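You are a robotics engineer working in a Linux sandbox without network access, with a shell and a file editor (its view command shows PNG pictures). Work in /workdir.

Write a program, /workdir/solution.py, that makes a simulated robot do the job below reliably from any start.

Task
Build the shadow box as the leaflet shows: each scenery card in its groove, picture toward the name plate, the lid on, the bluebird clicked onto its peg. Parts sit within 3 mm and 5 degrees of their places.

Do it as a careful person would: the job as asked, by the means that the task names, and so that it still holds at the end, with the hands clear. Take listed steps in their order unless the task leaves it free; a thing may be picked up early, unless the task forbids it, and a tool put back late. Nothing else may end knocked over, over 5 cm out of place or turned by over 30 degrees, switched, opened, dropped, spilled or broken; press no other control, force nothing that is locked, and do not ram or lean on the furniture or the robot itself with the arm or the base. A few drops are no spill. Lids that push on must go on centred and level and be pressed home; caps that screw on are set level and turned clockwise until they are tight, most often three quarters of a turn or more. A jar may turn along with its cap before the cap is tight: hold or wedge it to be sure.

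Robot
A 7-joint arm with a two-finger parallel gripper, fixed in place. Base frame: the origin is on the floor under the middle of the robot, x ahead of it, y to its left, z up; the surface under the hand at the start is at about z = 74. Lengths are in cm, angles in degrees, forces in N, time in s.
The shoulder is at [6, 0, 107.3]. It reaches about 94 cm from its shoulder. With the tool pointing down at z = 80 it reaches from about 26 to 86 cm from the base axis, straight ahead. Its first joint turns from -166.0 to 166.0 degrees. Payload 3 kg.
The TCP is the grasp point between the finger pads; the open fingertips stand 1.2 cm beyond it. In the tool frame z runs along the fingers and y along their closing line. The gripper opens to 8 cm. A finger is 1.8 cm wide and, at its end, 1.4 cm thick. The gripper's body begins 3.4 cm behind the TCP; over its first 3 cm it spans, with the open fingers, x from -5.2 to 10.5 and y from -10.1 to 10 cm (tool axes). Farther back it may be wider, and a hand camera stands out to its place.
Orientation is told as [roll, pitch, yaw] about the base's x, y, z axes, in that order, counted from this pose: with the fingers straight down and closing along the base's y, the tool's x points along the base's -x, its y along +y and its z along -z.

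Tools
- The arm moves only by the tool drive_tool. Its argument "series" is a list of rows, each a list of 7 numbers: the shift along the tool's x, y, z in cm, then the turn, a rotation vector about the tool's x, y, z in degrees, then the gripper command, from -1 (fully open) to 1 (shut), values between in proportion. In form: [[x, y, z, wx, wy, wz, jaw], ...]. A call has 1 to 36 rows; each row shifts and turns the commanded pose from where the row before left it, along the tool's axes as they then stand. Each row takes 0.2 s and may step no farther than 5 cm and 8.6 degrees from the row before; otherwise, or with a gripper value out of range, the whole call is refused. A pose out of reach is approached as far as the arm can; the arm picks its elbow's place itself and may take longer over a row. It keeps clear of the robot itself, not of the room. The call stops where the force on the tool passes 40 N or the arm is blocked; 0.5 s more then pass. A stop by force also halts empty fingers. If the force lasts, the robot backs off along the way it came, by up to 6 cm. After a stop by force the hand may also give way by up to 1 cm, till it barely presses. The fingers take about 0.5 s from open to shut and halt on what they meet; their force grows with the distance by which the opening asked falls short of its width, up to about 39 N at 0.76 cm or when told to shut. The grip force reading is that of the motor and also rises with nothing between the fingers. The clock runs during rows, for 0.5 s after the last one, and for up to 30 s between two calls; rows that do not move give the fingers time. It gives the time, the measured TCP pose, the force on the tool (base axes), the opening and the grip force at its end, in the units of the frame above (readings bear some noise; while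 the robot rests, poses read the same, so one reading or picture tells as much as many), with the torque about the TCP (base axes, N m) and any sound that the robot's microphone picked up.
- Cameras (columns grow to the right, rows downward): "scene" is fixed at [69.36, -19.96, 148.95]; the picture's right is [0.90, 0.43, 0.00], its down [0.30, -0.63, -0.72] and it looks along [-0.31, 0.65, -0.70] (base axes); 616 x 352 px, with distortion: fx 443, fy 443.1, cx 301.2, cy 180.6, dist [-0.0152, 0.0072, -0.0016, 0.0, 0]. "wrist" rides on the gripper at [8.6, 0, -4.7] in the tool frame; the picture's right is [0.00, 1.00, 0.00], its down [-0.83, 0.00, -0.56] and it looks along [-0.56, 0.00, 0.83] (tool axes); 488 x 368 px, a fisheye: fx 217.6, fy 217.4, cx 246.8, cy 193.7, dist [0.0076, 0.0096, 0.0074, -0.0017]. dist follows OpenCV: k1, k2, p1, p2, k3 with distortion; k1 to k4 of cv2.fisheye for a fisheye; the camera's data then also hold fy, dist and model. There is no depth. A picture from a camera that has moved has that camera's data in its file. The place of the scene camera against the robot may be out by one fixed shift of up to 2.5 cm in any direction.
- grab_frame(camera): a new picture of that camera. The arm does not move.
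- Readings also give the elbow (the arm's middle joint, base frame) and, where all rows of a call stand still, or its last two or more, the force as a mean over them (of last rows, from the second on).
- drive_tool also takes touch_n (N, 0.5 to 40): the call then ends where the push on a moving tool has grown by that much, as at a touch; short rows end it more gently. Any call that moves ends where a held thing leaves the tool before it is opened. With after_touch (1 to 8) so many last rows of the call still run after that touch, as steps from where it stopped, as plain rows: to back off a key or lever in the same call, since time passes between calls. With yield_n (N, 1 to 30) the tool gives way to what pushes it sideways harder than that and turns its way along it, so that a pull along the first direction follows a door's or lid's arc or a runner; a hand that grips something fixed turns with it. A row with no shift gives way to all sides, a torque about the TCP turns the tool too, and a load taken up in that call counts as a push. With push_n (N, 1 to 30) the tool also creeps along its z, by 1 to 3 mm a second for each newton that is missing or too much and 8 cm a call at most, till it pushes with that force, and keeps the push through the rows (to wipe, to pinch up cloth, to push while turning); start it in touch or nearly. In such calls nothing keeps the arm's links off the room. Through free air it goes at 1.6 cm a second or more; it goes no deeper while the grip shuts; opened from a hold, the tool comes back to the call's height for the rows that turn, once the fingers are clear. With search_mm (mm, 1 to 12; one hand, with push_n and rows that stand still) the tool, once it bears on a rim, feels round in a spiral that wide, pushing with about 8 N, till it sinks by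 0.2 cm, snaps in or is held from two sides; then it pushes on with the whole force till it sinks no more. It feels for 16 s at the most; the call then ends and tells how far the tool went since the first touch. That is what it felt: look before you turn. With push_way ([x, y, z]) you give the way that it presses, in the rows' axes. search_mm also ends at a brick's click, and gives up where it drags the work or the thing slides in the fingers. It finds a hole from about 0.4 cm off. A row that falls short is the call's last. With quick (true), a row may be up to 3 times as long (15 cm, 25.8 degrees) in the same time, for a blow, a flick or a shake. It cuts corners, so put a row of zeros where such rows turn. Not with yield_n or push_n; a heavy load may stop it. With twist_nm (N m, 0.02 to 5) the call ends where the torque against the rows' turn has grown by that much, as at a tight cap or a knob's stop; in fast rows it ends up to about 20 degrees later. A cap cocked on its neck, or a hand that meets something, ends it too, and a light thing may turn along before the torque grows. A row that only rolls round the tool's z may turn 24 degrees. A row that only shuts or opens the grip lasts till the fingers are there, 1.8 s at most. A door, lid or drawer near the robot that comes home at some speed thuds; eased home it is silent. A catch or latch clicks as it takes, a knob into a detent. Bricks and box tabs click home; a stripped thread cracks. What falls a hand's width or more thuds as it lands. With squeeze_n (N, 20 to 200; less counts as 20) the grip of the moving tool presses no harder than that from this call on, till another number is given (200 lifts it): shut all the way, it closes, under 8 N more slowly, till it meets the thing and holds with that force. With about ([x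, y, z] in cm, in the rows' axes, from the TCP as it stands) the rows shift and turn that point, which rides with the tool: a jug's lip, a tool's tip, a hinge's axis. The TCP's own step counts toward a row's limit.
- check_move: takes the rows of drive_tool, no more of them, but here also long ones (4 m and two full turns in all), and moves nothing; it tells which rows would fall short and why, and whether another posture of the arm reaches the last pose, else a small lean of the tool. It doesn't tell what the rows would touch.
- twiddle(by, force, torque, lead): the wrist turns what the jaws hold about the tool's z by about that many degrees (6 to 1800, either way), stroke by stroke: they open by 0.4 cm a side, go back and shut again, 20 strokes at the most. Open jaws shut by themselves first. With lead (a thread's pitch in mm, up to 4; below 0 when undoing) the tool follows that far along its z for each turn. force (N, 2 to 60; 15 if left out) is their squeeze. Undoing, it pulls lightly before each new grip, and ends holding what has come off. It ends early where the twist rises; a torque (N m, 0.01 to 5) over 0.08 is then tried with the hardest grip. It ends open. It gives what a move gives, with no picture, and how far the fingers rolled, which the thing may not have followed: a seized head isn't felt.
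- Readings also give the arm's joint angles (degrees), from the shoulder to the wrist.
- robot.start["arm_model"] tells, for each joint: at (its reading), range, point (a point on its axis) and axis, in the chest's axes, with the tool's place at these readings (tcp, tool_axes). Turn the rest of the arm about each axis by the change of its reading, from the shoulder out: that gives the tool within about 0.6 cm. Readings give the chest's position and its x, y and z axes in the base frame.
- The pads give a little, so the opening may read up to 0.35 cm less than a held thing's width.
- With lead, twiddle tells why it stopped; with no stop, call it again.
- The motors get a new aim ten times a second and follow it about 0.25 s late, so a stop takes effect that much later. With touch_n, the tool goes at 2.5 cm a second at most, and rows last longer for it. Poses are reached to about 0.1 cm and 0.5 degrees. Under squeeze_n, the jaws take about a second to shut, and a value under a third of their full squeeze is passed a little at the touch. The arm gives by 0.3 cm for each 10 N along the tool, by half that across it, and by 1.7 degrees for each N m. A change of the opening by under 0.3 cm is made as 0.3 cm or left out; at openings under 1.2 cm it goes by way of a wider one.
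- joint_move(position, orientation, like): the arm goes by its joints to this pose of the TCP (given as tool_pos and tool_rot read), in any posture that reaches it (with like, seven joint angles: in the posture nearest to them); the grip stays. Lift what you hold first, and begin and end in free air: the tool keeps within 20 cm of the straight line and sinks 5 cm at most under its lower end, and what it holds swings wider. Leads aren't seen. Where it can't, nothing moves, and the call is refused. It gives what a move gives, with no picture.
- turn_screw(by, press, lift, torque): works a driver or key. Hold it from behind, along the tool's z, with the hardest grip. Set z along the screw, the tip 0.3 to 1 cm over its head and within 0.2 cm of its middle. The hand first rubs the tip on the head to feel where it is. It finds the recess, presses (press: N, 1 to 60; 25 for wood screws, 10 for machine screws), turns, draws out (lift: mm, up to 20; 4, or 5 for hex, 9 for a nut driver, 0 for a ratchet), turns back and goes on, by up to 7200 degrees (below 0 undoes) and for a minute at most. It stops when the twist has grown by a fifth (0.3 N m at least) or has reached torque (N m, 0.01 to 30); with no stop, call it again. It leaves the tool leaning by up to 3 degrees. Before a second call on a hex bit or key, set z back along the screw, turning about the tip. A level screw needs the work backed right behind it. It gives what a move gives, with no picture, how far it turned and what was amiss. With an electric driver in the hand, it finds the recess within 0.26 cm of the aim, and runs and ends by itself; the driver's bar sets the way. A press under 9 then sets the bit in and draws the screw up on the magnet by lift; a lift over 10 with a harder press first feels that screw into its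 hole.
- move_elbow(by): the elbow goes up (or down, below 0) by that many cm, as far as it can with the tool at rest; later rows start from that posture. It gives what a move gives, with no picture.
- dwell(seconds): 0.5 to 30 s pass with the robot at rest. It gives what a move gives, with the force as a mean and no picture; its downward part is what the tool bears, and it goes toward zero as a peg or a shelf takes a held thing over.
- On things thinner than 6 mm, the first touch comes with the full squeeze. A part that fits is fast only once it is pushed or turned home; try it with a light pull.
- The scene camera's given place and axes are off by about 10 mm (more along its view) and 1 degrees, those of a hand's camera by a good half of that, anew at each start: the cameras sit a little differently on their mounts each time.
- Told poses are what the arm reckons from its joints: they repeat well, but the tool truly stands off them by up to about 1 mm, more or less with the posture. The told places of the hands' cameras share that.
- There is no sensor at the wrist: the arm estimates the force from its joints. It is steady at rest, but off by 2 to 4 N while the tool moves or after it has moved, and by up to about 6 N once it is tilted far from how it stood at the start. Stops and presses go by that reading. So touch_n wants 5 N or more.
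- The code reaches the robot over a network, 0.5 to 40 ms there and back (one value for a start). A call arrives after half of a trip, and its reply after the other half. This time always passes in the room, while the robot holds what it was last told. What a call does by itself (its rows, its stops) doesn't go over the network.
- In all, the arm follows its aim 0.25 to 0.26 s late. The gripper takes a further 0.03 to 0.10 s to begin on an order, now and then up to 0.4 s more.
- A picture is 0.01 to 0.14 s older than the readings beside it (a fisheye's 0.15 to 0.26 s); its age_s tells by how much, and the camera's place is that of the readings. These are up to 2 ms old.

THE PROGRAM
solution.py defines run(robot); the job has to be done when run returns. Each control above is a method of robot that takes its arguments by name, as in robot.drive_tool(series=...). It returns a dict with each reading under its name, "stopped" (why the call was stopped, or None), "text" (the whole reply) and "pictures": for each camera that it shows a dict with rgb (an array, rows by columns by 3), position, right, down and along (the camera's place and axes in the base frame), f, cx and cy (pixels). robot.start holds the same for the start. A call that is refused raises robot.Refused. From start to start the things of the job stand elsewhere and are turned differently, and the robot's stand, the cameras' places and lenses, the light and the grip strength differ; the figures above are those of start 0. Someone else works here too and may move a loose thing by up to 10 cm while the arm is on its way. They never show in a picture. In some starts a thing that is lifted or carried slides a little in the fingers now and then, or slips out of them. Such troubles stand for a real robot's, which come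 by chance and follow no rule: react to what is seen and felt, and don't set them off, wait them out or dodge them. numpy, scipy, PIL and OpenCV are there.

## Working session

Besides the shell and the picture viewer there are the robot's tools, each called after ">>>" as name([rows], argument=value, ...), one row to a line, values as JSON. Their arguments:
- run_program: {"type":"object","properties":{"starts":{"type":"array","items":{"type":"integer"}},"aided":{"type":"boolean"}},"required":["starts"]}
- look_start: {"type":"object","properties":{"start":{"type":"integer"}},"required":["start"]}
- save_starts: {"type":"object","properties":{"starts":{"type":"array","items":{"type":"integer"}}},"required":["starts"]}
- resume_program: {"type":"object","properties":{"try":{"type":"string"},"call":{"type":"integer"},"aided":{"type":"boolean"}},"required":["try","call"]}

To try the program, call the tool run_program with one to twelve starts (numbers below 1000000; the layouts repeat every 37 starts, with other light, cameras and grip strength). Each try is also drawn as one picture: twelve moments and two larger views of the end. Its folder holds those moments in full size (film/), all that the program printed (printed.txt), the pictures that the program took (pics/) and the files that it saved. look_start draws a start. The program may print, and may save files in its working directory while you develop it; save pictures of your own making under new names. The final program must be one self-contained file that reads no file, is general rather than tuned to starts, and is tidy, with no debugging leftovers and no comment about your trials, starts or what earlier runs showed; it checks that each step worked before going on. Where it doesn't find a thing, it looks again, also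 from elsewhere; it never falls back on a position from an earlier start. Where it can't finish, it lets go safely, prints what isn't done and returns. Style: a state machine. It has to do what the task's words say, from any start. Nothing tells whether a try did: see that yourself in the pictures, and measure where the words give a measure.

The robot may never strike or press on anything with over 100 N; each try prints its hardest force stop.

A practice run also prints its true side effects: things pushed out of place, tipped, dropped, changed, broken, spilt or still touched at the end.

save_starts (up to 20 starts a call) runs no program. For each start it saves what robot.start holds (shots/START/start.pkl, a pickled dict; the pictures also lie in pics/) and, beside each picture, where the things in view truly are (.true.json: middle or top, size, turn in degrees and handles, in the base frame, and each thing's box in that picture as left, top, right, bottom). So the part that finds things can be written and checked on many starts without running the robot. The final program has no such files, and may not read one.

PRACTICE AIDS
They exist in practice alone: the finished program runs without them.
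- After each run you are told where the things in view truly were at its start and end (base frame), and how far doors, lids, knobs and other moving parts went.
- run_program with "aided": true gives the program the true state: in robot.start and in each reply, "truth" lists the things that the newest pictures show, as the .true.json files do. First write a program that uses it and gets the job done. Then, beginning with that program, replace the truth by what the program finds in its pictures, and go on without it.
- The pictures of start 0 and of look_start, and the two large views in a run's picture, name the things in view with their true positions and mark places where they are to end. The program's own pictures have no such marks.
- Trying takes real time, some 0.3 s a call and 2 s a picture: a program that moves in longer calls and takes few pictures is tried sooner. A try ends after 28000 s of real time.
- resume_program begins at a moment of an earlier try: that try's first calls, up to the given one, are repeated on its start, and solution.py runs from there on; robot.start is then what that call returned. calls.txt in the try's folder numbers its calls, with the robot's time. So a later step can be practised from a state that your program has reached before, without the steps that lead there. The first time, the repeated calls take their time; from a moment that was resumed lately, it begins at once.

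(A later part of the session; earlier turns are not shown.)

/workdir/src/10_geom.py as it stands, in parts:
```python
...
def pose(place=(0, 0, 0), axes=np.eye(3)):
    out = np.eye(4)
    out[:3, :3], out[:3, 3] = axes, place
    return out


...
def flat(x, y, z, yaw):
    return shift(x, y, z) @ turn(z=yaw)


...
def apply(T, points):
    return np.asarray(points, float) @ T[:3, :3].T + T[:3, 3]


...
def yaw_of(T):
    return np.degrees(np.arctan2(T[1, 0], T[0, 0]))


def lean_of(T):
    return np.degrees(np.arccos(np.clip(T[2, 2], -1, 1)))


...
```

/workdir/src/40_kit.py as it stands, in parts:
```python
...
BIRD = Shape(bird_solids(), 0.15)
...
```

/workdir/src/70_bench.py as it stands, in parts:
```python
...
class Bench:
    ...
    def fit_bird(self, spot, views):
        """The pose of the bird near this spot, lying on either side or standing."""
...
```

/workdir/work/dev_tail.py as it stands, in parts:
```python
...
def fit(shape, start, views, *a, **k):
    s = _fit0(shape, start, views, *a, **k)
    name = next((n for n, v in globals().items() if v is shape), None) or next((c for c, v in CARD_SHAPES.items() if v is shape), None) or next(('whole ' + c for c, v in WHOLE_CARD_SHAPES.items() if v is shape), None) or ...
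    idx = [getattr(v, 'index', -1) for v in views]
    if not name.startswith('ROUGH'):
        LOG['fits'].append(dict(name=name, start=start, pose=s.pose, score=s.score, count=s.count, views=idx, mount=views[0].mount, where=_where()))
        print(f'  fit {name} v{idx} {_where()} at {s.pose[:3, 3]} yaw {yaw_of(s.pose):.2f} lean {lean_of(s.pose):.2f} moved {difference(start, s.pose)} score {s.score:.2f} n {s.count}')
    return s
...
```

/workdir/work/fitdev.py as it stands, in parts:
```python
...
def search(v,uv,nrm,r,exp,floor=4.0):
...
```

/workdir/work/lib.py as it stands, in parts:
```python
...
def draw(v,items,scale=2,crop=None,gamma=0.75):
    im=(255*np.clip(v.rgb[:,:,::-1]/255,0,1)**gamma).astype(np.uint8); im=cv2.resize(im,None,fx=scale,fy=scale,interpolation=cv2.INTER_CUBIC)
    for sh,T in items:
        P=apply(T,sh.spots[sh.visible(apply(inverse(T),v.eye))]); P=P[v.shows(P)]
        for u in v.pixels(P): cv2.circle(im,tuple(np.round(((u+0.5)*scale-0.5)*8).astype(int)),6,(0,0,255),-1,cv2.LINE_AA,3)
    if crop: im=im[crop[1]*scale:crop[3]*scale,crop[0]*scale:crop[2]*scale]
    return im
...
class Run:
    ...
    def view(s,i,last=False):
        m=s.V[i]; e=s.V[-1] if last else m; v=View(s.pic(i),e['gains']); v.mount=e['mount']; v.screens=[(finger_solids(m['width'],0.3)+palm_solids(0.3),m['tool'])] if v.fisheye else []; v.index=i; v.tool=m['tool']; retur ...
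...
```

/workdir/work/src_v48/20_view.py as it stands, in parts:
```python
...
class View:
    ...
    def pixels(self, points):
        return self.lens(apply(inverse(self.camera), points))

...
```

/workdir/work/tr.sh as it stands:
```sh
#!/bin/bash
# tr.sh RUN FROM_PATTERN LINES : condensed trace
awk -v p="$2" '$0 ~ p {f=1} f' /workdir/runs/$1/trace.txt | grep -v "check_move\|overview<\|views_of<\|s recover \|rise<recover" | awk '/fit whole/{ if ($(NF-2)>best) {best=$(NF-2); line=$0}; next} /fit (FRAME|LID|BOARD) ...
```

View /workdir/work/a.png

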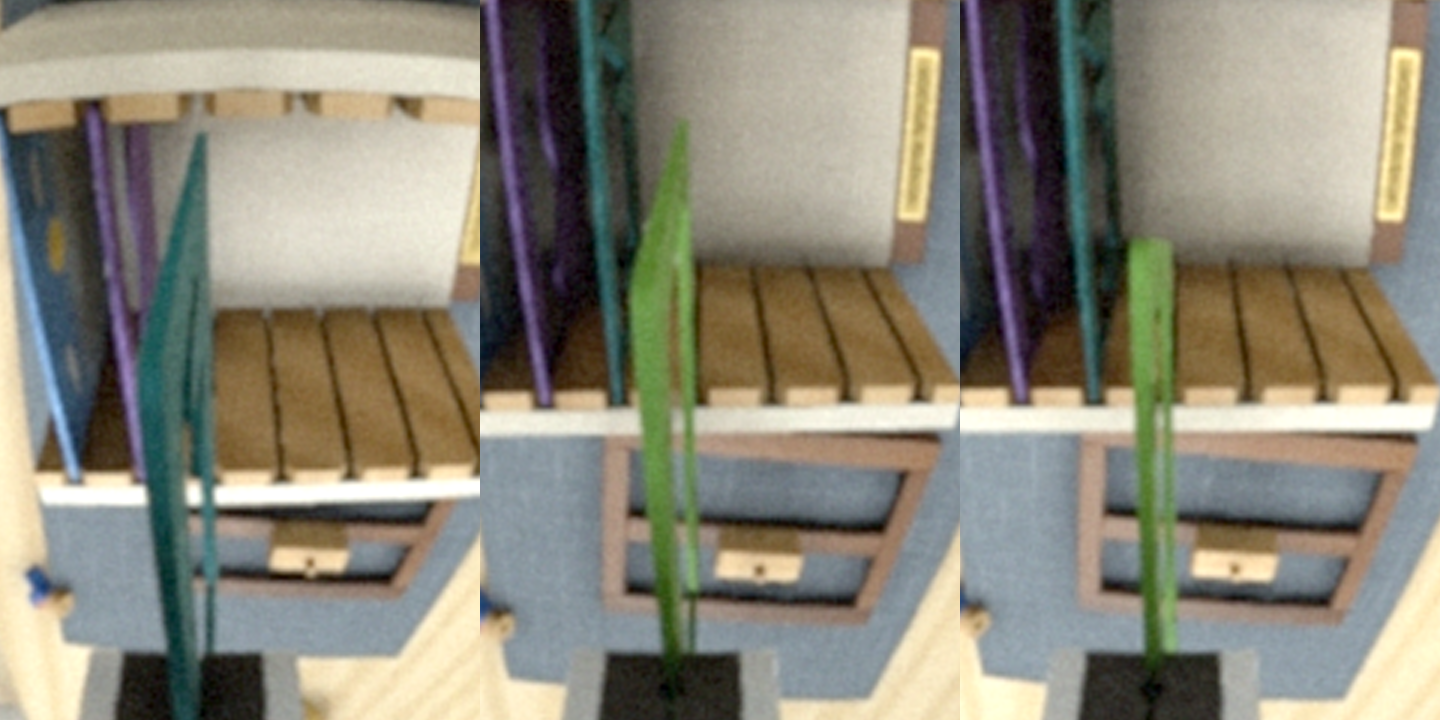

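```bash
cd /workdir; work/tr.sh 052_start2064 "== .21. regrip_card" 44 | cut -c1-170; sed -n 20,78p src/75_grips.py; sed -n 138,164p src/75_grips.py
```

```text
== [21] regrip_card green @151
#153 311s regrip_card 35r  p[60.32, 22.84, 88.34] r[2.4, 40.4, 137.2] F[-1.5, -0.3, 0.9] w0.11 q7 -61.5  
#154 313s feel<regrip_card 19r {t: 8.0} p[60.36, 22.89, 86.63] r[2.4, 40.4, 137.3] F[-2.7, 1.0, -0.1] w0.11 q7 -59.9 TOUCH@9
#155 314s feel<regrip_card 13r {t: 8.0} p[60.34, 22.87, 86.63] r[2.4, 40.4, 137.3] F[-2.8, 2.0, -0.4] w0.11 q7 -59.9 TOUCH@3
#156 316s grip<let_go<regrip_card 5r {sq: 200} p[60.34, 22.87, 86.63] r[2.4, 40.4, 137.3] F[-2.6, 1.8, -0.9] w1.21 q7 -59.9  
#157 318s regrip_card 9r  p[59.89, 23.06, 84.16] r[-0.2, -0.1, 135.4] F[-1.5, 0.4, 0.1] w1.21 q7 -108.9  
#158 320s grip<shut_on<regrip_card 7r {sq: 20} p[59.89, 23.07, 84.16] r[-0.2, 0.0, 135.4] F[-1.6, 0.2, 0.2] w0.02 q7 -108.9  
#159 322s grip<shut_on<regrip_card 5r {sq: 200} p[59.89, 23.07, 84.16] r[-0.2, 0.0, 135.4] F[-1.8, 0.5, 0.6] w1.24 q7 -108.9  
!! SETBACK regrip_card green the fingers did not get hold
green: the fingers did not get hold
== [22] recover green @159
  fit BOARD v[38, 39, 40] fitted<track_board<recover at [56.04 45.02 74.85] yaw -44.50 lean 0.05 moved [ 0.1  -0.03 -0.02 -0.05  0.01 -0.05] score 0.95 n 1208
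== [23] find_card green @168
  fit whole green v[47, 48] close_sighting at [30.3  65.32 75.71] yaw -43.88 lean 11.32 moved [-0.74  0.01  0.58  0.16  3.66  0.11] score 0.64 n 396
#191 382s look_from_any<view_of_face<close_sighting 8r  p[26.46, 54.63, 98.17] r[22.0, -20.6, 19.7] F[0.4, 0.3, 0.3] w8.0 q7 51.9  
  fit whole green v[47, 48, 49] close_sighting at [27.28 68.35 74.85] yaw 135.80 lean 3.79 moved [-0.38  0.17  0.09 -0.08 -0.4   1.77] score 0.50 n 724
!! SETBACK find_card green the card is not in sight
green: the card is not in sight
== [24] recover green @192
  fit BOARD v[50, 51, 52] fitted<track_board<recover at [56.03 45.09 74.83] yaw -44.49 lean 0.01 moved [-0.05  0.04 -0.01  0.01  0.01  0.01] score 0.89 n 1284
== [25] find_card green @201
  fit whole green v[56, 57, 58] search_card at [63.5  19.57 75.03] yaw -42.70 lean 78.22 moved [-0.12 -0.65  0.06 -7.38  1.25  0.35] score 0.91 n 492
!! SETBACK find_card green the card is not in sight
green: the card is not in sight
== [26] recover green @225
  fit BOARD v[62, 63, 64] fitted<track_board<recover at [56.06 45.03 74.83] yaw -44.48 lean 0.05 moved [ 0.06 -0.02 -0.   -0.05  0.03  0.01] score 0.96 n 1374
== [27] find_card green @234
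  fit whole green v[68, 69, 70] search_card at [71.98 60.52 72.2 ] yaw -49.67 lean 60.00 moved [-0.43 -0.26 -0.96  0.56  4.83 -1.62] score 0.55 n 935
== [28] lift_card green @258
== [29] pinch_card green @258
== [30] postpone_card green @258
== [31] pick_card brown @258
#260 507s pick_card 16r  p[31.02, 45.9, 92.12] r[0.1, 0.1, 135.7] F[-1.2, 1.3, -0.7] w8.0 q7 -70.4  
#262 508s pick_card 4r  p[33.78, 48.65, 91.15] r[0.1, 0.1, 135.7] F[-1.6, -0.3, 0.4] w8.0 q7 -69.4  
  fit brown v[74, 75] pick_card at [35.22 50.56 74.87] yaw -43.41 lean 3.60 moved [-0.25 -0.16  0.02  0.4   0.    1.07] score 0.30 n 442
  fit brown v[74, 75] pick_card at [35.2  50.58 74.87] yaw -43.44 lean 3.60 moved [-0.27 -0.16  0.03 -1.6   0.    1.04] score 0.28 n 440
  fit brown v[74, 75] pick_card at [35.48 50.6  74.86] yaw -44.59 lean 3.08 moved [-0.09  0.05  0.03  3.08 -0.   -0.11] score 0.85 n 424
  fit brown v[74, 75] pick_card at [35.48 50.61 74.86] yaw -44.59 lean 3.10 moved [-0.09  0.06  0.03  1.1  -0.   -0.11] score 0.85 n 424
  fit brown v[74, 75] pick_card at [35.48 50.61 74.87] yaw -44.59 lean 3.12 moved [-0.09  0.06  0.03 -0.88 -0.   -0.11] score 0.85 n 424
#264 510s take<pick_card 6r  p[35.44, 50.56, 87.15] r[-0.1, -0.3, 135.2] F[-0.8, 0.4, 0.7] w2.38 q7 -67.3  
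#265 512s feel<take<pick_card 6r {t: 8.0} p[35.46, 50.57, 84.19] r[-0.1, -0.3, 135.2] F[-1.2, -0.1, 1.8] w2.38 q7 -66.0  
#266 515s grip<take<pick_card 7r {sq: 20} p[35.46, 50.57, 84.19] r[-0.1, -0.3, 135.2] F[-1.1, 0.0, 1.6] w0.8 q7 -66.0  
#267 517s grip<shut_on<take 7r {sq: 20} p[35.44, 50.56, 84.19] r[-0.1, -0.3, 135.3] F[-1.6, -0.6, 1.8] w0.2 q7 -66.1  
#268 519s grip<shut_on<take 5r {sq: 200} p[35.44, 50.56, 84.19] r[-0.1, -0.3, 135.3] F[-1.4, -0.3, 1.5] w0.2 q7 -66.1  


def plain_grip(spin):
    """Straight down on the middle of a card's upper edge."""
    return CARD_TOP @ shift(z=-0.7) @ turn(z=spin) @ FLIP


def spin_of(held):
    return 180 * (held[1, 1] < 0)


def centred(held):
    """A flat thing's pose in the tool's axes once the pads have centred it and turned it parallel to themselves."""
    x, z = (held[:3, k] * (1, 0, 1) for k in (0, 2))
    return pose(held[:3, 3] * (1, 0, 1), Rotation.from_matrix(np.c_[x, np.cross(z, x), z]).as_matrix())


def is_plain(held):
    """Whether a card hangs straight from the middle of its upper edge."""
    return lean_of(held @ FLIP) < 3 and abs(inverse(held)[0, 3]) < 1.0


def by_faces(held):
    return abs(held[1, 1]) > 0.7


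def lowest(solids, place):
    return apply(place, corners_of(solids))[:, 2].min()


def beyond_mat(points, board):
    """How far each of the points is outside the mat's edges."""
    return np.max(np.abs(apply(inverse(board), points)[:, :2]) - (BOARD_LENGTH / 2, BOARD_WIDTH / 2), axis=1)


def ground_under(points, board):
    """The level of the mat if any of the points is over it or nearly so, and else that of the table."""
    return board[2, 3] - BOARD_THICKNESS * (beyond_mat(points, board).min() > 0.4)


def card_edge(angle):
    """The edge that is turned this far from the upper one: its middle with z outward, its length, the way across."""
    length, across = (CARD_HEIGHT, CARD_WIDTH) if angle % 180 else (CARD_WIDTH, CARD_HEIGHT)
    return pose(CARD_MIDDLE) @ turn(y=angle) @ shift(z=across / 2), length, across


def next_regrip(held):
    """How to stand a card that is held like this, and the grip to slide to: corner by corner, toward the plain one."""
    def strain(angle):
        tool = inverse(held @ card_edge(angle)[0])
        return max(-2.5 - tool[2, 3], 0) + max(lean_of(tool @ FLIP) - 50, 0) / 10 + abs(angle) / 1000

    angle = min(CARD_EDGES, key=strain)
    edge, length, across = card_edge(angle)
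    way = np.copysign(1, -angle if angle % 180 else inverse(held @ edge)[0, 3])
    corner = edge @ shift(x=way * (length / 2 - 1.2), z=-0.9) @ turn(y=way * 45) @ turn(z=spin_of(held)) @ FLIP
    return shift(z=across) @ inverse(edge), corner if angle else plain_grip(spin_of(held))




def border_pinches(colour, card, board):
    """Ways to pinch a border of a lying card, one finger outside it and one in the window; the best first."""
    sites = [((x, 0, z), 0, CARD_STILE) for x in (-6, 6) for z in (2.6, 3.8, 5, 6.2, 7.4)]
    sites += [((x, 0, z), 2, CARD_RAIL) for x in (-4, -2, 0, 1.2, 4) for z in (0.65, 9.35)]
    normal, solids, grips = card[:3, 1] * np.sign(card[2, 1]), pierced_card(colour), []
    for (site, axis, width), lean, level in product(sites, (0, 20, -20, 35, -35, 45, -45), (True, False)):
        slope = np.degrees(np.arcsin(min(abs(card[2, axis]), 1)))
        if slope > 22 if level else not 12 < slope < 60:
            continue
        closing = unit(card[:3, axis] * (1, 1, not level))
        down = rotation(lean * closing) @ unit(closing * closing[2] - UP)
        along = np.cross(closing, down)
        slant = np.degrees(np.arcsin(along @ normal))
        tip = 1.2 * down - 0.9 * along * np.clip(slant / 10, -1, 1)
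        tool = pose(apply(card, site) - tip - 0.7 * normal, np.c_[along, closing, down])
        opening = width + 0.7
        tips = apply(tool, grid((-0.9, 0.9), (-opening / 2 - 1.4, opening / 2 + 1.4), 1.2))
        raised = max(ground_under(tips, board) - tips[:, 2].min(), 0)
        tool = shift(z=raised) @ tool
        if abs(slant) < 50 and raised < 0.75 and gap(finger_solids(opening), tool, solids, card) > 0.15:
            cost = abs(slant) / 15 + abs(lean) / 40 + norm(site - CARD_MIDDLE) / 3 + 2 * raised
            grips += [Grip(cost, T, inverse(T) @ card, opening, width) for T in (tool, tool @ turn(z=180))]
    return sorted(grips, key=lambda grip: grip.cost)
```

```bash
cd /workdir; sed -n '/    def search_card/,$p' src/70_bench.py | head -150; sed -n '/^def search_card/,/^def search_[a-z_]*(/p' src/50_match.py | head -60
```

```text
    def search_card(self, colour, spin):
        """Looks for a loose card round where it was last, and then all over the board."""
        def close_sighting(card):
            views = self.views_of(apply(card, CARD_MIDDLE), spin)
            if len(views) < 2:
                return Sighting(card, 0.0, 0)
            seen = self.sight_card(colour, views, [apply(card, CARD_MIDDLE)])
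            if seen.score > 0.4 and all(abs(facing(seen.pose, view.eye)) < 0.45 for view in views):
                seen = self.sight_card(colour, views + self.view_of_face(seen.pose), [apply(seen.pose, CARD_MIDDLE)])
            return seen

        before = self.fallen[colour]
        seen = close_sighting(before)
        if seen.score < 0.5:
            seen = close_sighting(self.sight_card(colour, self.overview(spin), apply(self.board, BOARD_THIRDS)).pose)
        elif norm(apply(before, CARD_MIDDLE) - apply(seen.pose, CARD_MIDDLE)) > 8:
            seen = close_sighting(seen.pose)
        if seen.score < 0.5:
            raise Setback("the card is not in sight")
        above = self.over_ground([card_solid(colour)], seen.pose)
        self.fallen[colour] = shift(z=-above * (abs(above) < 0.25)) @ seen.pose

    # ---- the frame

    def groove(self, colour):
        return self.frame @ shift(0, GROOVES[CARDS.index(colour)], FRAME_FLOOR)

    def fit_frame(self, start, views, leeway=(1, 1, 0.5, 0.5, 0.5, 4)):
        """The grooves repeat, so fits that start a groove further on compete with the plain one."""
        FRAME.cover = ROUGH_FRAME.cover = self.slotted()
        screens = self.obstacles("frame", "stands", "lid", "bird")
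        plain, *others = (fit(ROUGH_FRAME, start @ shift(y=y), views, leeway, (6, 4, 2), screens)
                          for y in (0, -2.4, 2.4))
        best = best_of([plain._replace(score=plain.score + 0.04), *others])
        return fit(FRAME, best.pose, views, leeway, (3, 2, 2), screens)

    def search_frame(self, views):
        starts = search_outline(FRAME, FRAME_HEIGHT, views, self.board @ shift(x=18), 26, 20, 6)
        best = best_of(self.fit_frame(start, views) for start in starts)
        if best.score < 0.35:
            raise Setback("the frame is not in sight")
        self.frame = upright(best.pose if self.frame is None else turned_like(best.pose, self.frame))

    def calibrate(self, overview):
        """Looks at the frame from several more sides to learn how the camera sits on the hand."""
        views = list(overview)
        for angles in ((0, 0, 0), (45, 20, 0), (45, -20, 0), (-45, 0, 20), (-135, -20, 0), (-135, 20, 0)):
            views.append(self.look_from(self.arm.gaze(apply(self.frame, (0, 0, 7)), 24, *angles)))
            single = self.fit_frame(self.frame, views[-1:])
            if single.score < 0.5 or norm(difference(self.frame, single.pose)[:3]) > 2.5:
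                raise Setback("the frame is not where it was")
            joint = fit(FRAME, self.frame, views, (1, 1, 0.5, 0.3, 0.3, 3), (10, 6, 4, 2, 2), (), MOUNT_LEEWAY)
            self.frame, self.mount = joint.pose, views[0].mount
        if joint.score < 0.65:
            raise Setback("the views of the frame do not agree")
        self.frame = upright(plate_forward(self.frame, views))

    def track_frame(self, view):
        """Brings the frame's pose up to date from a close view."""
        seen = self.fit_frame(self.frame, [view], (1, 1, 0.1, 0.03, 0.03, 4))
        if seen.score < 0.55 or norm(difference(self.frame, seen.pose)[:3]) > 1.0:
            raise Setback("the frame is not where it was")
        self.frame = upright(seen.pose)

    # ---- the lid

    def search_lid(self, views, heights):
        """Looks for the lid at these heights above the board."""
        screens = self.obstacles("lid", "bird", "stands", "frame")
        best = best_of(fit(LID, start, views, (1, 1, 0.5, 3, 3, 4), (6, 4, 3, 2), screens + self.screens_at(height))
                       for height in heights
                       for start in search_outline(LID, LID_TOP, views, self.board @ shift(z=height), 55, 22, 4,
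                                                   screens + self.screens_at(height)))
        if best.score < 0.45:
            raise Setback("the lid is not in sight")
        self.lid = best.pose

    def screens_at(self, height):
        return [(FRAME_BULK, self.frame)] if height < FRAME_HEIGHT / 2 else []

    def track_lid(self, view):
        screens = self.screens_at(self.lid[2, 3] - self.board[2, 3])
        if "bird" in self.placed:
            screens = [(BIRD_BULK, self.bird)]
        seen = fit(LID, self.lid, [view], (1, 1, 0.5, 3, 3, 4), (8, 5, 3, 2, 2), screens)
        if seen.score < 0.55:
            raise Setback("the lid is not where it was")
        self.lid = seen.pose

    def frame_under_lid(self):
        return turned_like(upright(self.lid) @ shift(z=-LID_SEAT), self.frame)

    # ---- the bird

    def bird_spots(self, views, plan, count):
        """Places on the plan where blue and orange paint lie side by side, the likeliest first."""
        total, weight = 0, 1e-6
        for view in views:
            rgb, seen = plan.picture(view, self.obstacles("bird", "stands", "lid"))
            seen = cv2.erode(np.uint8(seen), np.ones((7, 7))).astype(bool)
            blue, orange = (cv2.GaussianBlur(np.float32(seen & mask), None, 5) for mask in bird_paint(rgb))
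            trust = seen / np.sum((plan.points - view.eye) ** 2, -1)
            total, weight = total + trust * blue * np.sqrt(orange + 0.002), weight + trust
        return [spot[:3, 3] for spot in peaks((total / weight)[None], plan, np.zeros(1), count, 6.0)]

    def spot_bird(self, views):
        self.leads = self.bird_spots(views, Plan(self.board @ shift(x=20, z=1), 34, 22, 0.25), 3)
        self.bird = pose(self.leads[0] - UP)
        if "lid" in self.placed:
            self.leads.insert(1, apply(self.lid, (0, 0, LID_BLOCK + 2)))
            self.leads += self.bird_spots(views, Plan(self.lid @ shift(z=LID_TOP + 0.5), 10, 11, 0.25), 1)

    def expect_bird(self, place):
        self.bird, self.leads = place, [apply(place, (0, 0, 2))]

    def fit_bird(self, spot, views):
        """The pose of the bird near this spot, lying on either side or standing."""
        screens = self.obstacles("bird", "stands")
        normal, moment = np.zeros((3, 3)), np.zeros(3)
        for view in views:
            pixels = grid(np.arange(view.rgb.shape[1]), np.arange(view.rgb.shape[0]), 0)[:, :2]
            points = view.on_level(pixels[np.logical_or(*bird_paint(view.rgb)).ravel()], spot[2] + 0.7)
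            points = points[np.linalg.norm(points - spot, axis=1) < 5]
            points = points[view.shows(points, screens)]
            if len(points) < 100:
                return Sighting(pose(spot), 0.0, 0)
            ray = unit(points.mean(0) - view.eye)
            across = np.eye(3) - np.outer(ray, ray)
            normal, moment = normal + across, moment + across @ view.eye
        middle = np.linalg.solve(normal + 0.01 * np.eye(3), moment + 0.01 * spot)
        starts = [flat(*middle, yaw) @ turn(x=tilt) @ shift(z=-2.4)
                  for yaw in range(0, 360, 20) for tilt in (BIRD_LYING, -BIRD_LYING, 0)]
        leeway = (0.5, 0.5, 0.5, 12, 12, 12)
        rough = sorted((fit(ROUGH_BIRD, start, views, leeway, (8, 5, 3), screens) for start in starts),
                       key=lambda s: -s.score)
        return best_of(fit(BIRD, s.pose, views, leeway, (5, 3, 2, 2), screens) for s in rough[:4])

    def look_at_bird(self, spot):
        """Two close views from as far apart as the things round it allow."""
        tools = [self.arm.gaze(spot, 22, spin, sideways, outward)
                 for spin in (0, -45, -90, 45, -135) for sideways in (-15, 0, 15) for outward in (0, 15)]
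        ring, back = spot + grid((-2.5, 2.5), (-2.5, 2.5), 0), inverse(self.frame)
        tools = [T for T in tools if self.arm.reaches(T) and self.hand_room(8, T, "bird") > 2
                 and not hidden(FRAME_BULK[:1], apply(back @ T, CAMERA_PLACE), apply(back, ring)).any()]

        def bother(pair):
            first, second, now = map(self.arm.roll, (*pair, self.arm.tool))
            apart = norm(apply(pair[0], CAMERA_PLACE) - apply(pair[1], CAMERA_PLACE))
            return abs(first - second) / 45 + abs(first - now) / 90 - min(apart, 14)

def search_card(colour, views, board, spot, screens):
    """Likely poses of a card that lies or leans anyhow near the spot: random ones, bred for a good match."""
    cell, count, kept, random = 0.5, 3000, 80, np.random.default_rng(len(views))
    span, levels = np.arange(-22, 22, cell), np.arange(-1.5, 15, cell)
    points = grid(span, span, levels) + (*spot[:2], board[2, 3])
    votes = np.mean([view.sample(view.pixels(points), card_evidence(view, colour, board, screens))
                     * view.shows(points, screens) for view in views], axis=0)
    votes[np.any(np.abs(apply(inverse(board), points)[:, :2]) > (52, 22), axis=1)] = 0
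    field = np.pad(votes.reshape(len(span), len(span), -1).transpose(1, 0, 2), 1)
    odds = np.exp(8 * votes.astype(float))

    probes = grid(np.arange(-7, 7.1), 0, np.arange(-0.6, 11, 0.93))
    solid = inside(pierced_card(colour), probes)
    hazy = (colour == "blue") & (np.abs(probes[:, 0]) < 5.5) & (np.abs(probes[:, 2] - 3.5) < 2.5)  # pale as the mat
    probes, solid = probes[~hazy] - CARD_MIDDLE, solid[~hazy]
    weights = np.where(solid, 1 / solid.sum(), -0.6 / (~solid).sum())

    out = []
    for tip, scatter in ((90, 6), (90, 6), (90, 20), (90, 50), (45, 15), (45, 15), (10, 10), (10, 10)):
        turns = Rotation.from_rotvec(random.choice((-tip, tip), (count, 1)) * (1, 0, 0), degrees=True)
        turns = Rotation.from_rotvec(random.uniform(0, 360, (count, 1)) * UP, degrees=True) * turns
        turns = Rotation.from_rotvec(random.normal(0, scatter, (count, 3)) * (1, 1, 0), degrees=True) * turns
        places = points[random.choice(len(points), count, p=odds / odds.sum())]
        places = places - turns.apply(random.choice(probes[solid], count))
        for spread in np.geomspace(1.5, 0.15, 15):
            cells = (probes @ turns.as_matrix().transpose(0, 2, 1) + places[:, None] - points[0]) / cell + 1.5
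            cells = np.clip(cells.astype(int), 0, np.array(field.shape) - 1)
            parents = np.tile(np.argsort(-field[tuple(cells.transpose(2, 0, 1))] @ weights)[:kept], 11)
            noise = random.normal(0, spread, (len(parents), 6))
            noise[:kept] = 0
            places = places[parents] + noise[:, :3]
            turns = Rotation.from_rotvec(10 * noise[:, 3:], degrees=True) * turns[parents]
        out.append(pose(places[0], turns[0].as_matrix()) @ pose(-CARD_MIDDLE))
    return out


def facing(card, eye):
    """From 1 for an eye that is squarely before the card's picture to -1 for one squarely behind it."""
    return -unit(apply(inverse(card), eye) - CARD_MIDDLE)[1]


def right_way_round(colour, card, before, views, screens):
    """Of the four poses with this outline, the one that the card's face and scenery bear out.

    Where they tell little, it is the one that is the right way up and has turned least from before.
    """
    probes = grid(np.linspace(-6, 6, 31), 0, np.linspace(0.65, 9.35, 26))
    border, solid = on_card_border(probes), inside(pierced_card(colour), probes)
    telling = solid != solid.reshape(31, 26)[::-1, ::-1].ravel()

    def merit(place):
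        total, weight = 0, 0.3
        for view in views:
            points = apply(place, probes)
            rgb, seen, side = view.sample(view.pixels(points)), view.shows(points, screens), facing(place, view.eye)
            if np.sum(seen & border) > 20 and abs(side) > 0.25:
                face = np.median(rgb[seen & border], axis=0)
                to_back, to_front = unlikeness(face, [CARD_BACK_LIT, CARD_COLOURS[colour]])
                coloured = np.clip(5 * (to_back - to_front), -1, 1)
                alike = np.clip(1 - np.linalg.norm(rgb - face, axis=1) / 70, 0, 1)
```

View /workdir/runs/052_start2065/film.png

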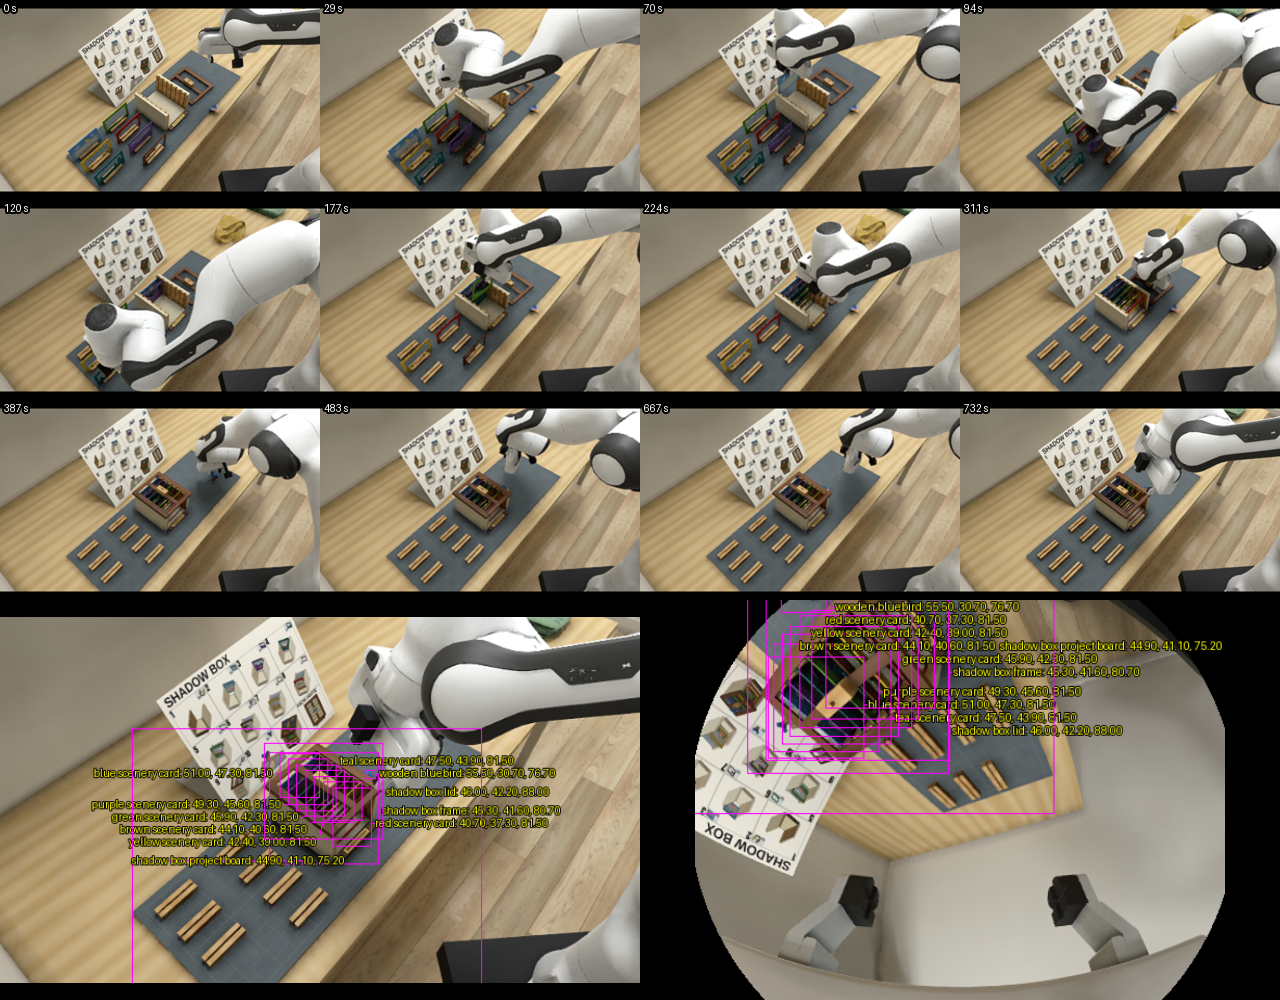

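```bash
cd /workdir; sed -n '/        def bother(pair)/,$p' src/70_bench.py; sed -n '/    def views_of/,/    def search_card/p' src/70_bench.py; grep "^==" runs/052_start2065/trace.txt | tail -18 | head -6; work/tr.sh 052_start2065 "SETBACK peg_bird" 200 | awk '/fit BIRD|fit ROUGH|fit bird/{ if ($(NF-2)>best) {best=$(NF-2); line=$0}; next} {if (line!="") print line; line=""; best=0; print}' | head -30 | cut -c1-170
```

```text
        def bother(pair):
            first, second, now = map(self.arm.roll, (*pair, self.arm.tool))
            apart = norm(apply(pair[0], CAMERA_PLACE) - apply(pair[1], CAMERA_PLACE))
            return abs(first - second) / 45 + abs(first - now) / 90 - min(apart, 14)

        pair = next((pair for pair in sorted(product(tools, tools), key=bother)[:30] if self.can_go(*pair)), None)
        if pair is None:
            return Sighting(pose(spot), 0.0, 0)
        return self.fit_bird(spot, [self.look_from(T) for T in pair])

    def search_bird(self):
        for spot in self.leads:
            seen = self.look_at_bird(spot)
            if seen.score > 0.55:
                self.bird = seen.pose
                return
        raise Setback("the bird is not in sight")
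    def views_of(self, point, spin):
        """Pictures of the point from above and from either side, each from as near as there is room."""
        return [view for tilt in ((0, 0), (25, 10), (-25, 10))
                for view in self.look_from_any(self.arm.gaze(point, far, spin, *tilt) for far in (27, 32, 37))]

    def view_of_face(self, card):
        """A picture from as squarely before either face of the card as there is room."""
        tools = [self.arm.gaze(apply(card, CARD_MIDDLE), 27, *angles)
                 for angles in product((0, -45, -90, 45, -135), (-30, 0, 30), (0, 30))]
        return self.look_from_any(sorted(tools, key=lambda T: -abs(facing(card, apply(T, CAMERA_PLACE))))[:15])

    def could_rest(self, colour, card):
        """Whether the card would not float there, nor run through another thing, nor be another card."""
        body = [card_solid(colour)]
        ground = self.over_ground(body, card)
        others = [place for name, place in self.cards().items() if name != colour]
        others += [self.groove(name) for name in CARDS if name in self.placed]
        return (ground > -0.4 and gap(body, card, FRAME.solids, self.frame) > -0.5
                and gap(body, card, KEEP_OUT, self.board) > -1.0
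                and all(gap(body, card, body, other) > -1.0 for other in others)
                and all(norm(apply(card, CARD_MIDDLE) - apply(other, CARD_MIDDLE)) > 0.6 for other in others)
                and min(ground, *(gap(body, card, *thing) for thing in self.obstacles(colour))) < 0.5)

    def sight_card(self, colour, views, spots):
        """The best fit of the loose card near these spots, be it in a stand, in a groove or anyhow."""
        before, screens = self.fallen[colour], self.obstacles(*self.fallen, "stands", "lid", "bird")
        slots = [self.board @ shift(x + along, y) for x, y in STANDS for along in (0, -1.5, 1.5, -3, 3)]
        slots += [self.groove(name) for name in CARDS]
        starts = [before, *(T for T in slots if norm((T[:3, 3] - spots[0])[:2]) < 8 and self.could_rest(colour, T))]
        starts += [start for spot in spots for start in search_card(colour, views, self.board, spot, screens)]
        seen = [fit_loose_card(colour, start, before, views, screens) for start in starts]
        return max((s for s in seen if self.could_rest(colour, s.pose)), key=lambda s: s.score,
                   default=Sighting(before, 0.0, 0))

    def search_card(self, colour, spin):
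== [27] find_bird bird @219
== [28] pick_bird bird @224
== [29] peg_bird bird @232
== [30] recover bird @233
== [31] find_bird bird @243
== [32] recover bird @268
!! SETBACK peg_bird bird stopped in row 19: the held thing left the tool; the commanded pose is now the measured one
bird: stopped in row 19: the held thing left the tool; the commanded pose is now the measured one
== [30] recover bird @233
#234 404s grip<recover 5r {sq: 200} p[53.86, 29.41, 97.34] r[-0.1, 0.4, 78.0] F[-1.2, 0.6, 0.5] w1.19 q7 -50.8  
  fit BOARD v[59, 60, 61] fitted<track_board<recover at [44.99 41.07 74.86] yaw -45.20 lean 0.03 moved [-0.01 -0.   -0.02 -0.03  0.   -0.  ] score 0.99 n 1585
== [31] find_bird bird @243
#245 420s look_at_bird<search_bird<find_bird 16r  p[54.7, 27.03, 91.01] r[0.3, -21.3, 77.6] F[-1.1, -0.2, 0.4] w7.97 q7 -89.0  
#247 424s look_at_bird<search_bird<find_bird 14r  p[53.01, 35.94, 90.89] r[-0.1, 15.1, 122.3] F[-1.4, -1.1, 0.9] w7.97 q7 -77.3  
  fit BIRD v[62, 63] fit_bird<look_at_bird<search_bird at [55.52 30.83 75.18] yaw -108.50 lean 9.04 moved [-0.07  0.01  0.11 -0.69  1.94 -1.2 ] score 0.50 n 536
#250 428s look_at_bird<search_bird<find_bird 11r  p[42.36, 45.76, 106.41] r[0.0, 15.3, 136.5] F[-0.9, 0.2, -0.3] w7.97 q7 -75.8  
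#252 430s look_at_bird<search_bird<find_bird 10r  p[46.19, 37.37, 106.5] r[0.4, -21.1, 91.0] F[-0.8, 0.5, -0.2] w7.97 q7 -64.7  
#255 434s look_at_bird<search_bird<find_bird 12r  p[58.7, 22.68, 91.08] r[0.1, -21.4, 72.0] F[-0.8, 0.0, -0.3] w7.97 q7 -91.3  
#257 437s look_at_bird<search_bird<find_bird 14r  p[57.8, 31.79, 90.93] r[0.0, 15.2, 116.5] F[-1.3, 0.2, 0.1] w7.97 q7 -84.3  
#260 440s look_at_bird<search_bird<find_bird 9r  p[49.07, 31.27, 90.95] r[0.0, 14.8, 120.3] F[-1.3, 0.3, 1.1] w7.97 q7 -76.7  
#262 443s look_at_bird<search_bird<find_bird 14r  p[50.48, 22.33, 91.03] r[0.0, -21.2, 75.8] F[-1.4, -0.6, -0.2] w7.97 q7 -93.4  
#265 446s look_at_bird<search_bird<find_bird 10r  p[52.49, 38.53, 102.82] r[0.3, -20.8, 87.5] F[-1.0, -0.4, -0.1] w7.97 q7 -74.7  
#267 448s look_at_bird<search_bird<find_bird 10r  p[49.1, 46.99, 102.71] r[-0.2, 14.9, 132.9] F[-0.5, -0.9, 1.5] w7.97 q7 -87.7  
!! SETBACK find_bird bird the bird is not in sight
bird: the bird is not in sight
== [32] recover bird @268
  fit BOARD v[72, 73, 74] fitted<track_board<recover at [44.99 41.09 74.83] yaw -45.18 lean 0.12 moved [-0.02  0.02 -0.03  0.05 -0.11  0.03] score 0.98 n 1444
== [33] find_bird bird @277
#279 467s look_at_bird<search_bird<find_bird 12r  p[52.67, 35.69, 90.93] r[-0.4, 14.8, 122.3] F[-1.5, -0.5, 0.0] w7.97 q7 -91.4  
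#281 470s look_at_bird<search_bird<find_bird 14r  p[54.35, 26.69, 91.07] r[0.3, -21.1, 77.1] F[-0.9, -0.5, 0.2] w7.97 q7 -94.7  
  fit BIRD v[75, 76] fit_bird<look_at_bird<search_bird at [55.51 31.02 74.13] yaw 73.61 lean 19.14 moved [ 0.23  0.03 -0.6   0.15  5.49 -0.09] score 0.43 n 587
#284 474s look_at_bird<search_bird<find_bird 10r  p[46.15, 37.44, 106.46] r[-0.2, -21.3, 91.4] F[-0.7, 0.4, 0.4] w7.97 q7 -60.3  
#286 477s look_at_bird<search_bird<find_bird 10r  p[42.31, 45.61, 106.43] r[0.3, 14.9, 136.8] F[-0.8, -1.0, 0.4] w7.97 q7 -79.6  
#289 480s look_at_bird<search_bird<find_bird 11r  p[57.06, 40.01, 90.97] r[-0.1, 15.2, 123.6] F[-1.8, 0.0, 1.3] w7.97 q7 -88.7  
#291 483s look_at_bird<search_bird<find_bird 14r  p[58.82, 30.97, 90.98] r[0.3, -21.4, 78.4] F[-0.3, 0.5, -0.4] w7.97 q7 -89.9  
#294 486s look_at_bird<search_bird<find_bird 9r  p[57.7, 21.78, 91.13] r[-0.2, -20.8, 71.5] F[-1.7, 0.1, -1.0] w7.97 q7 -91.8  
```

```bash
cd /workdir; cat > work/t82.py <<'E'
from lib import *
r=Run('052_start2065')
ims=[]
truth=flat(55.5,30.75,74.87,-108)
for i in (62,63,75,76):
    v=r.view(i); u=v.pixels(apply(truth,(0,0,2))[None])[0].astype(int)
    c=(u[0]-45,u[1]-45,u[0]+45,u[1]+45)
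    f=max((f for f in r.F if i in f['views'] and f['name']=='BIRD'),key=lambda f:f['score'])
    ims.append(np.vstack([draw(v,[],4,c),draw(v,[(BIRD,f['pose'])],4,c)]))
cv2.imwrite('/workdir/work/a.png',np.hstack(ims))
for pair in ((62,63),(75,76)):
    vs=[r.view(i) for i in pair]
    for lee in ((0.5,0.5,0.5,12,12,12),(0.5,0.5,0.05,0.3,0.3,12)):
        s=fit(BIRD,truth,vs,lee,(5,3,2,2)); print(pair,s.pose[:3,3],yaw_of(s.pose),lean_of(s.pose),s.score)
# statistics of best BIRD score per look
import re
S=[]
for f in sorted(glob.glob('/workdir/runs/0[3-5]*/trace.txt')):
    best={}
    for l in open(f):
        m=re.search(r'fit BIRD v(\[.*?\]) fit_bird.* lean ([\d.]+) .*score ([\d.]+)',l)
        if m: best[m.group(1)]=max(best.get(m.group(1),(0,0)),(float(m.group(3)),float(m.group(2))))
    S+=[(s,l,f.split('/')[3]) for s,l in best.values()]
for name,sel in (('standing',lambda l:l<20),('lying',lambda l:l>=20)):
    a=np.array([s for s,l,_ in S if sel(l)]); print(name,len(a),np.percentile(a,[0,5,10,25,50,100]).round(2))
print([x for x in S if x[0]<0.62 and '2065' not in x[2]])
E
cd work && python3 t82.py; sed -n '/^BIRD/,+3p' ../src/40_kit.py | head -50
```

```text
(62, 63) [55.42 30.77 75.4 ] -109.60595965919171 11.199029891719556 0.43381435603480784
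(62, 63) [55.3  30.28 74.87] -108.97800990200565 0.027594135954553158 0.47797160941186
(75, 76) [55.33 30.36 74.64] -107.59258068360558 1.1118624789789766 0.4905236554649371
(75, 76) [55.28 30.22 74.87] -108.34016756685153 0.16523621991828658 0.4933853186805962
standing 71 [0.43 0.5  0.73 0.77 0.82 0.92]
lying 93 [0.77 0.82 0.82 0.85 0.87 0.93]
[]
BIRD_BLUE, BIRD_WING, BIRD_BREAST = (70, 120, 185), (50, 78, 145), (215, 115, 50)

BOARD_LENGTH, BOARD_WIDTH, BOARD_THICKNESS = 84.0, 31.0, 0.9
BOARD_THIRDS = [(x, 0, 0) for x in (-26, 0, 26)]
BIRD_HEIGHT, BIRD_THICKNESS, BIRD_TIPS = 3.65, 1.4, 3.0
BIRD_LYING = 99.0  # how far the bird is tipped over when it lies on its side


BIRD_OUTLINE = [
    [(-2.48, 2.93), (-2.42, 3.22), (-2.25, 3.33), (-2.02, 3.25), (-1.15, 2.74), (-1.45, 2.33), (-2.3, 2.73)],
    [(-1.45, 2.33), (-1.15, 2.74), (0.2, 2.76), (1.7, 2.58), (1.58, 2.24), (1.4, 1.83), (1.15, 1.48),
     (0.8, 1.22), (-0.4, 1.2), (-0.8, 1.4), (-1.1, 1.68)],
BIRD_PATCHES = [
    (BIRD_WING, [(-1.38, 2.38), (-1.08, 2.7), (0.2, 2.74), (0.55, 2.55), (-0.55, 2.04), (-1.05, 2.08)]),
    (BIRD_BREAST, [(0.2, 1.85), (0.38, 2.3), (0.75, 2.55), (1.2, 2.57), (1.58, 2.32), (1.39, 1.84),
                   (1.14, 1.49), (0.79, 1.23), (0.45, 1.22), (0.26, 1.5)]),
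BIRD_BULK = [box((-2.5, 2.4), (-1.1, 1.1), (0, BIRD_HEIGHT))]
STAND_BULK = [box((x - 4.55, x + 4.55), (y - 1.22, y + 1.22), (0, STAND_HEIGHT)) for x, y in STANDS]
BOARD_SLAB = board_solids()[:1]
TABLE_TOP = [box((-150, 150), (0, 100), (-5, 0))]  # from its near edge on
BIRD = Shape(bird_solids(), 0.15)
ROUGH_BIRD = Shape(BIRD.solids, 0.4)
CARD_SHAPES = {c: Shape([card_solid(c)], 0.2, lambda p: p[:, 2] > 2.0) for c in CARDS}
WHOLE_CARD_SHAPES = {c: Shape(pierced_card(c), 0.3, on_card_border) for c in CARDS}
```

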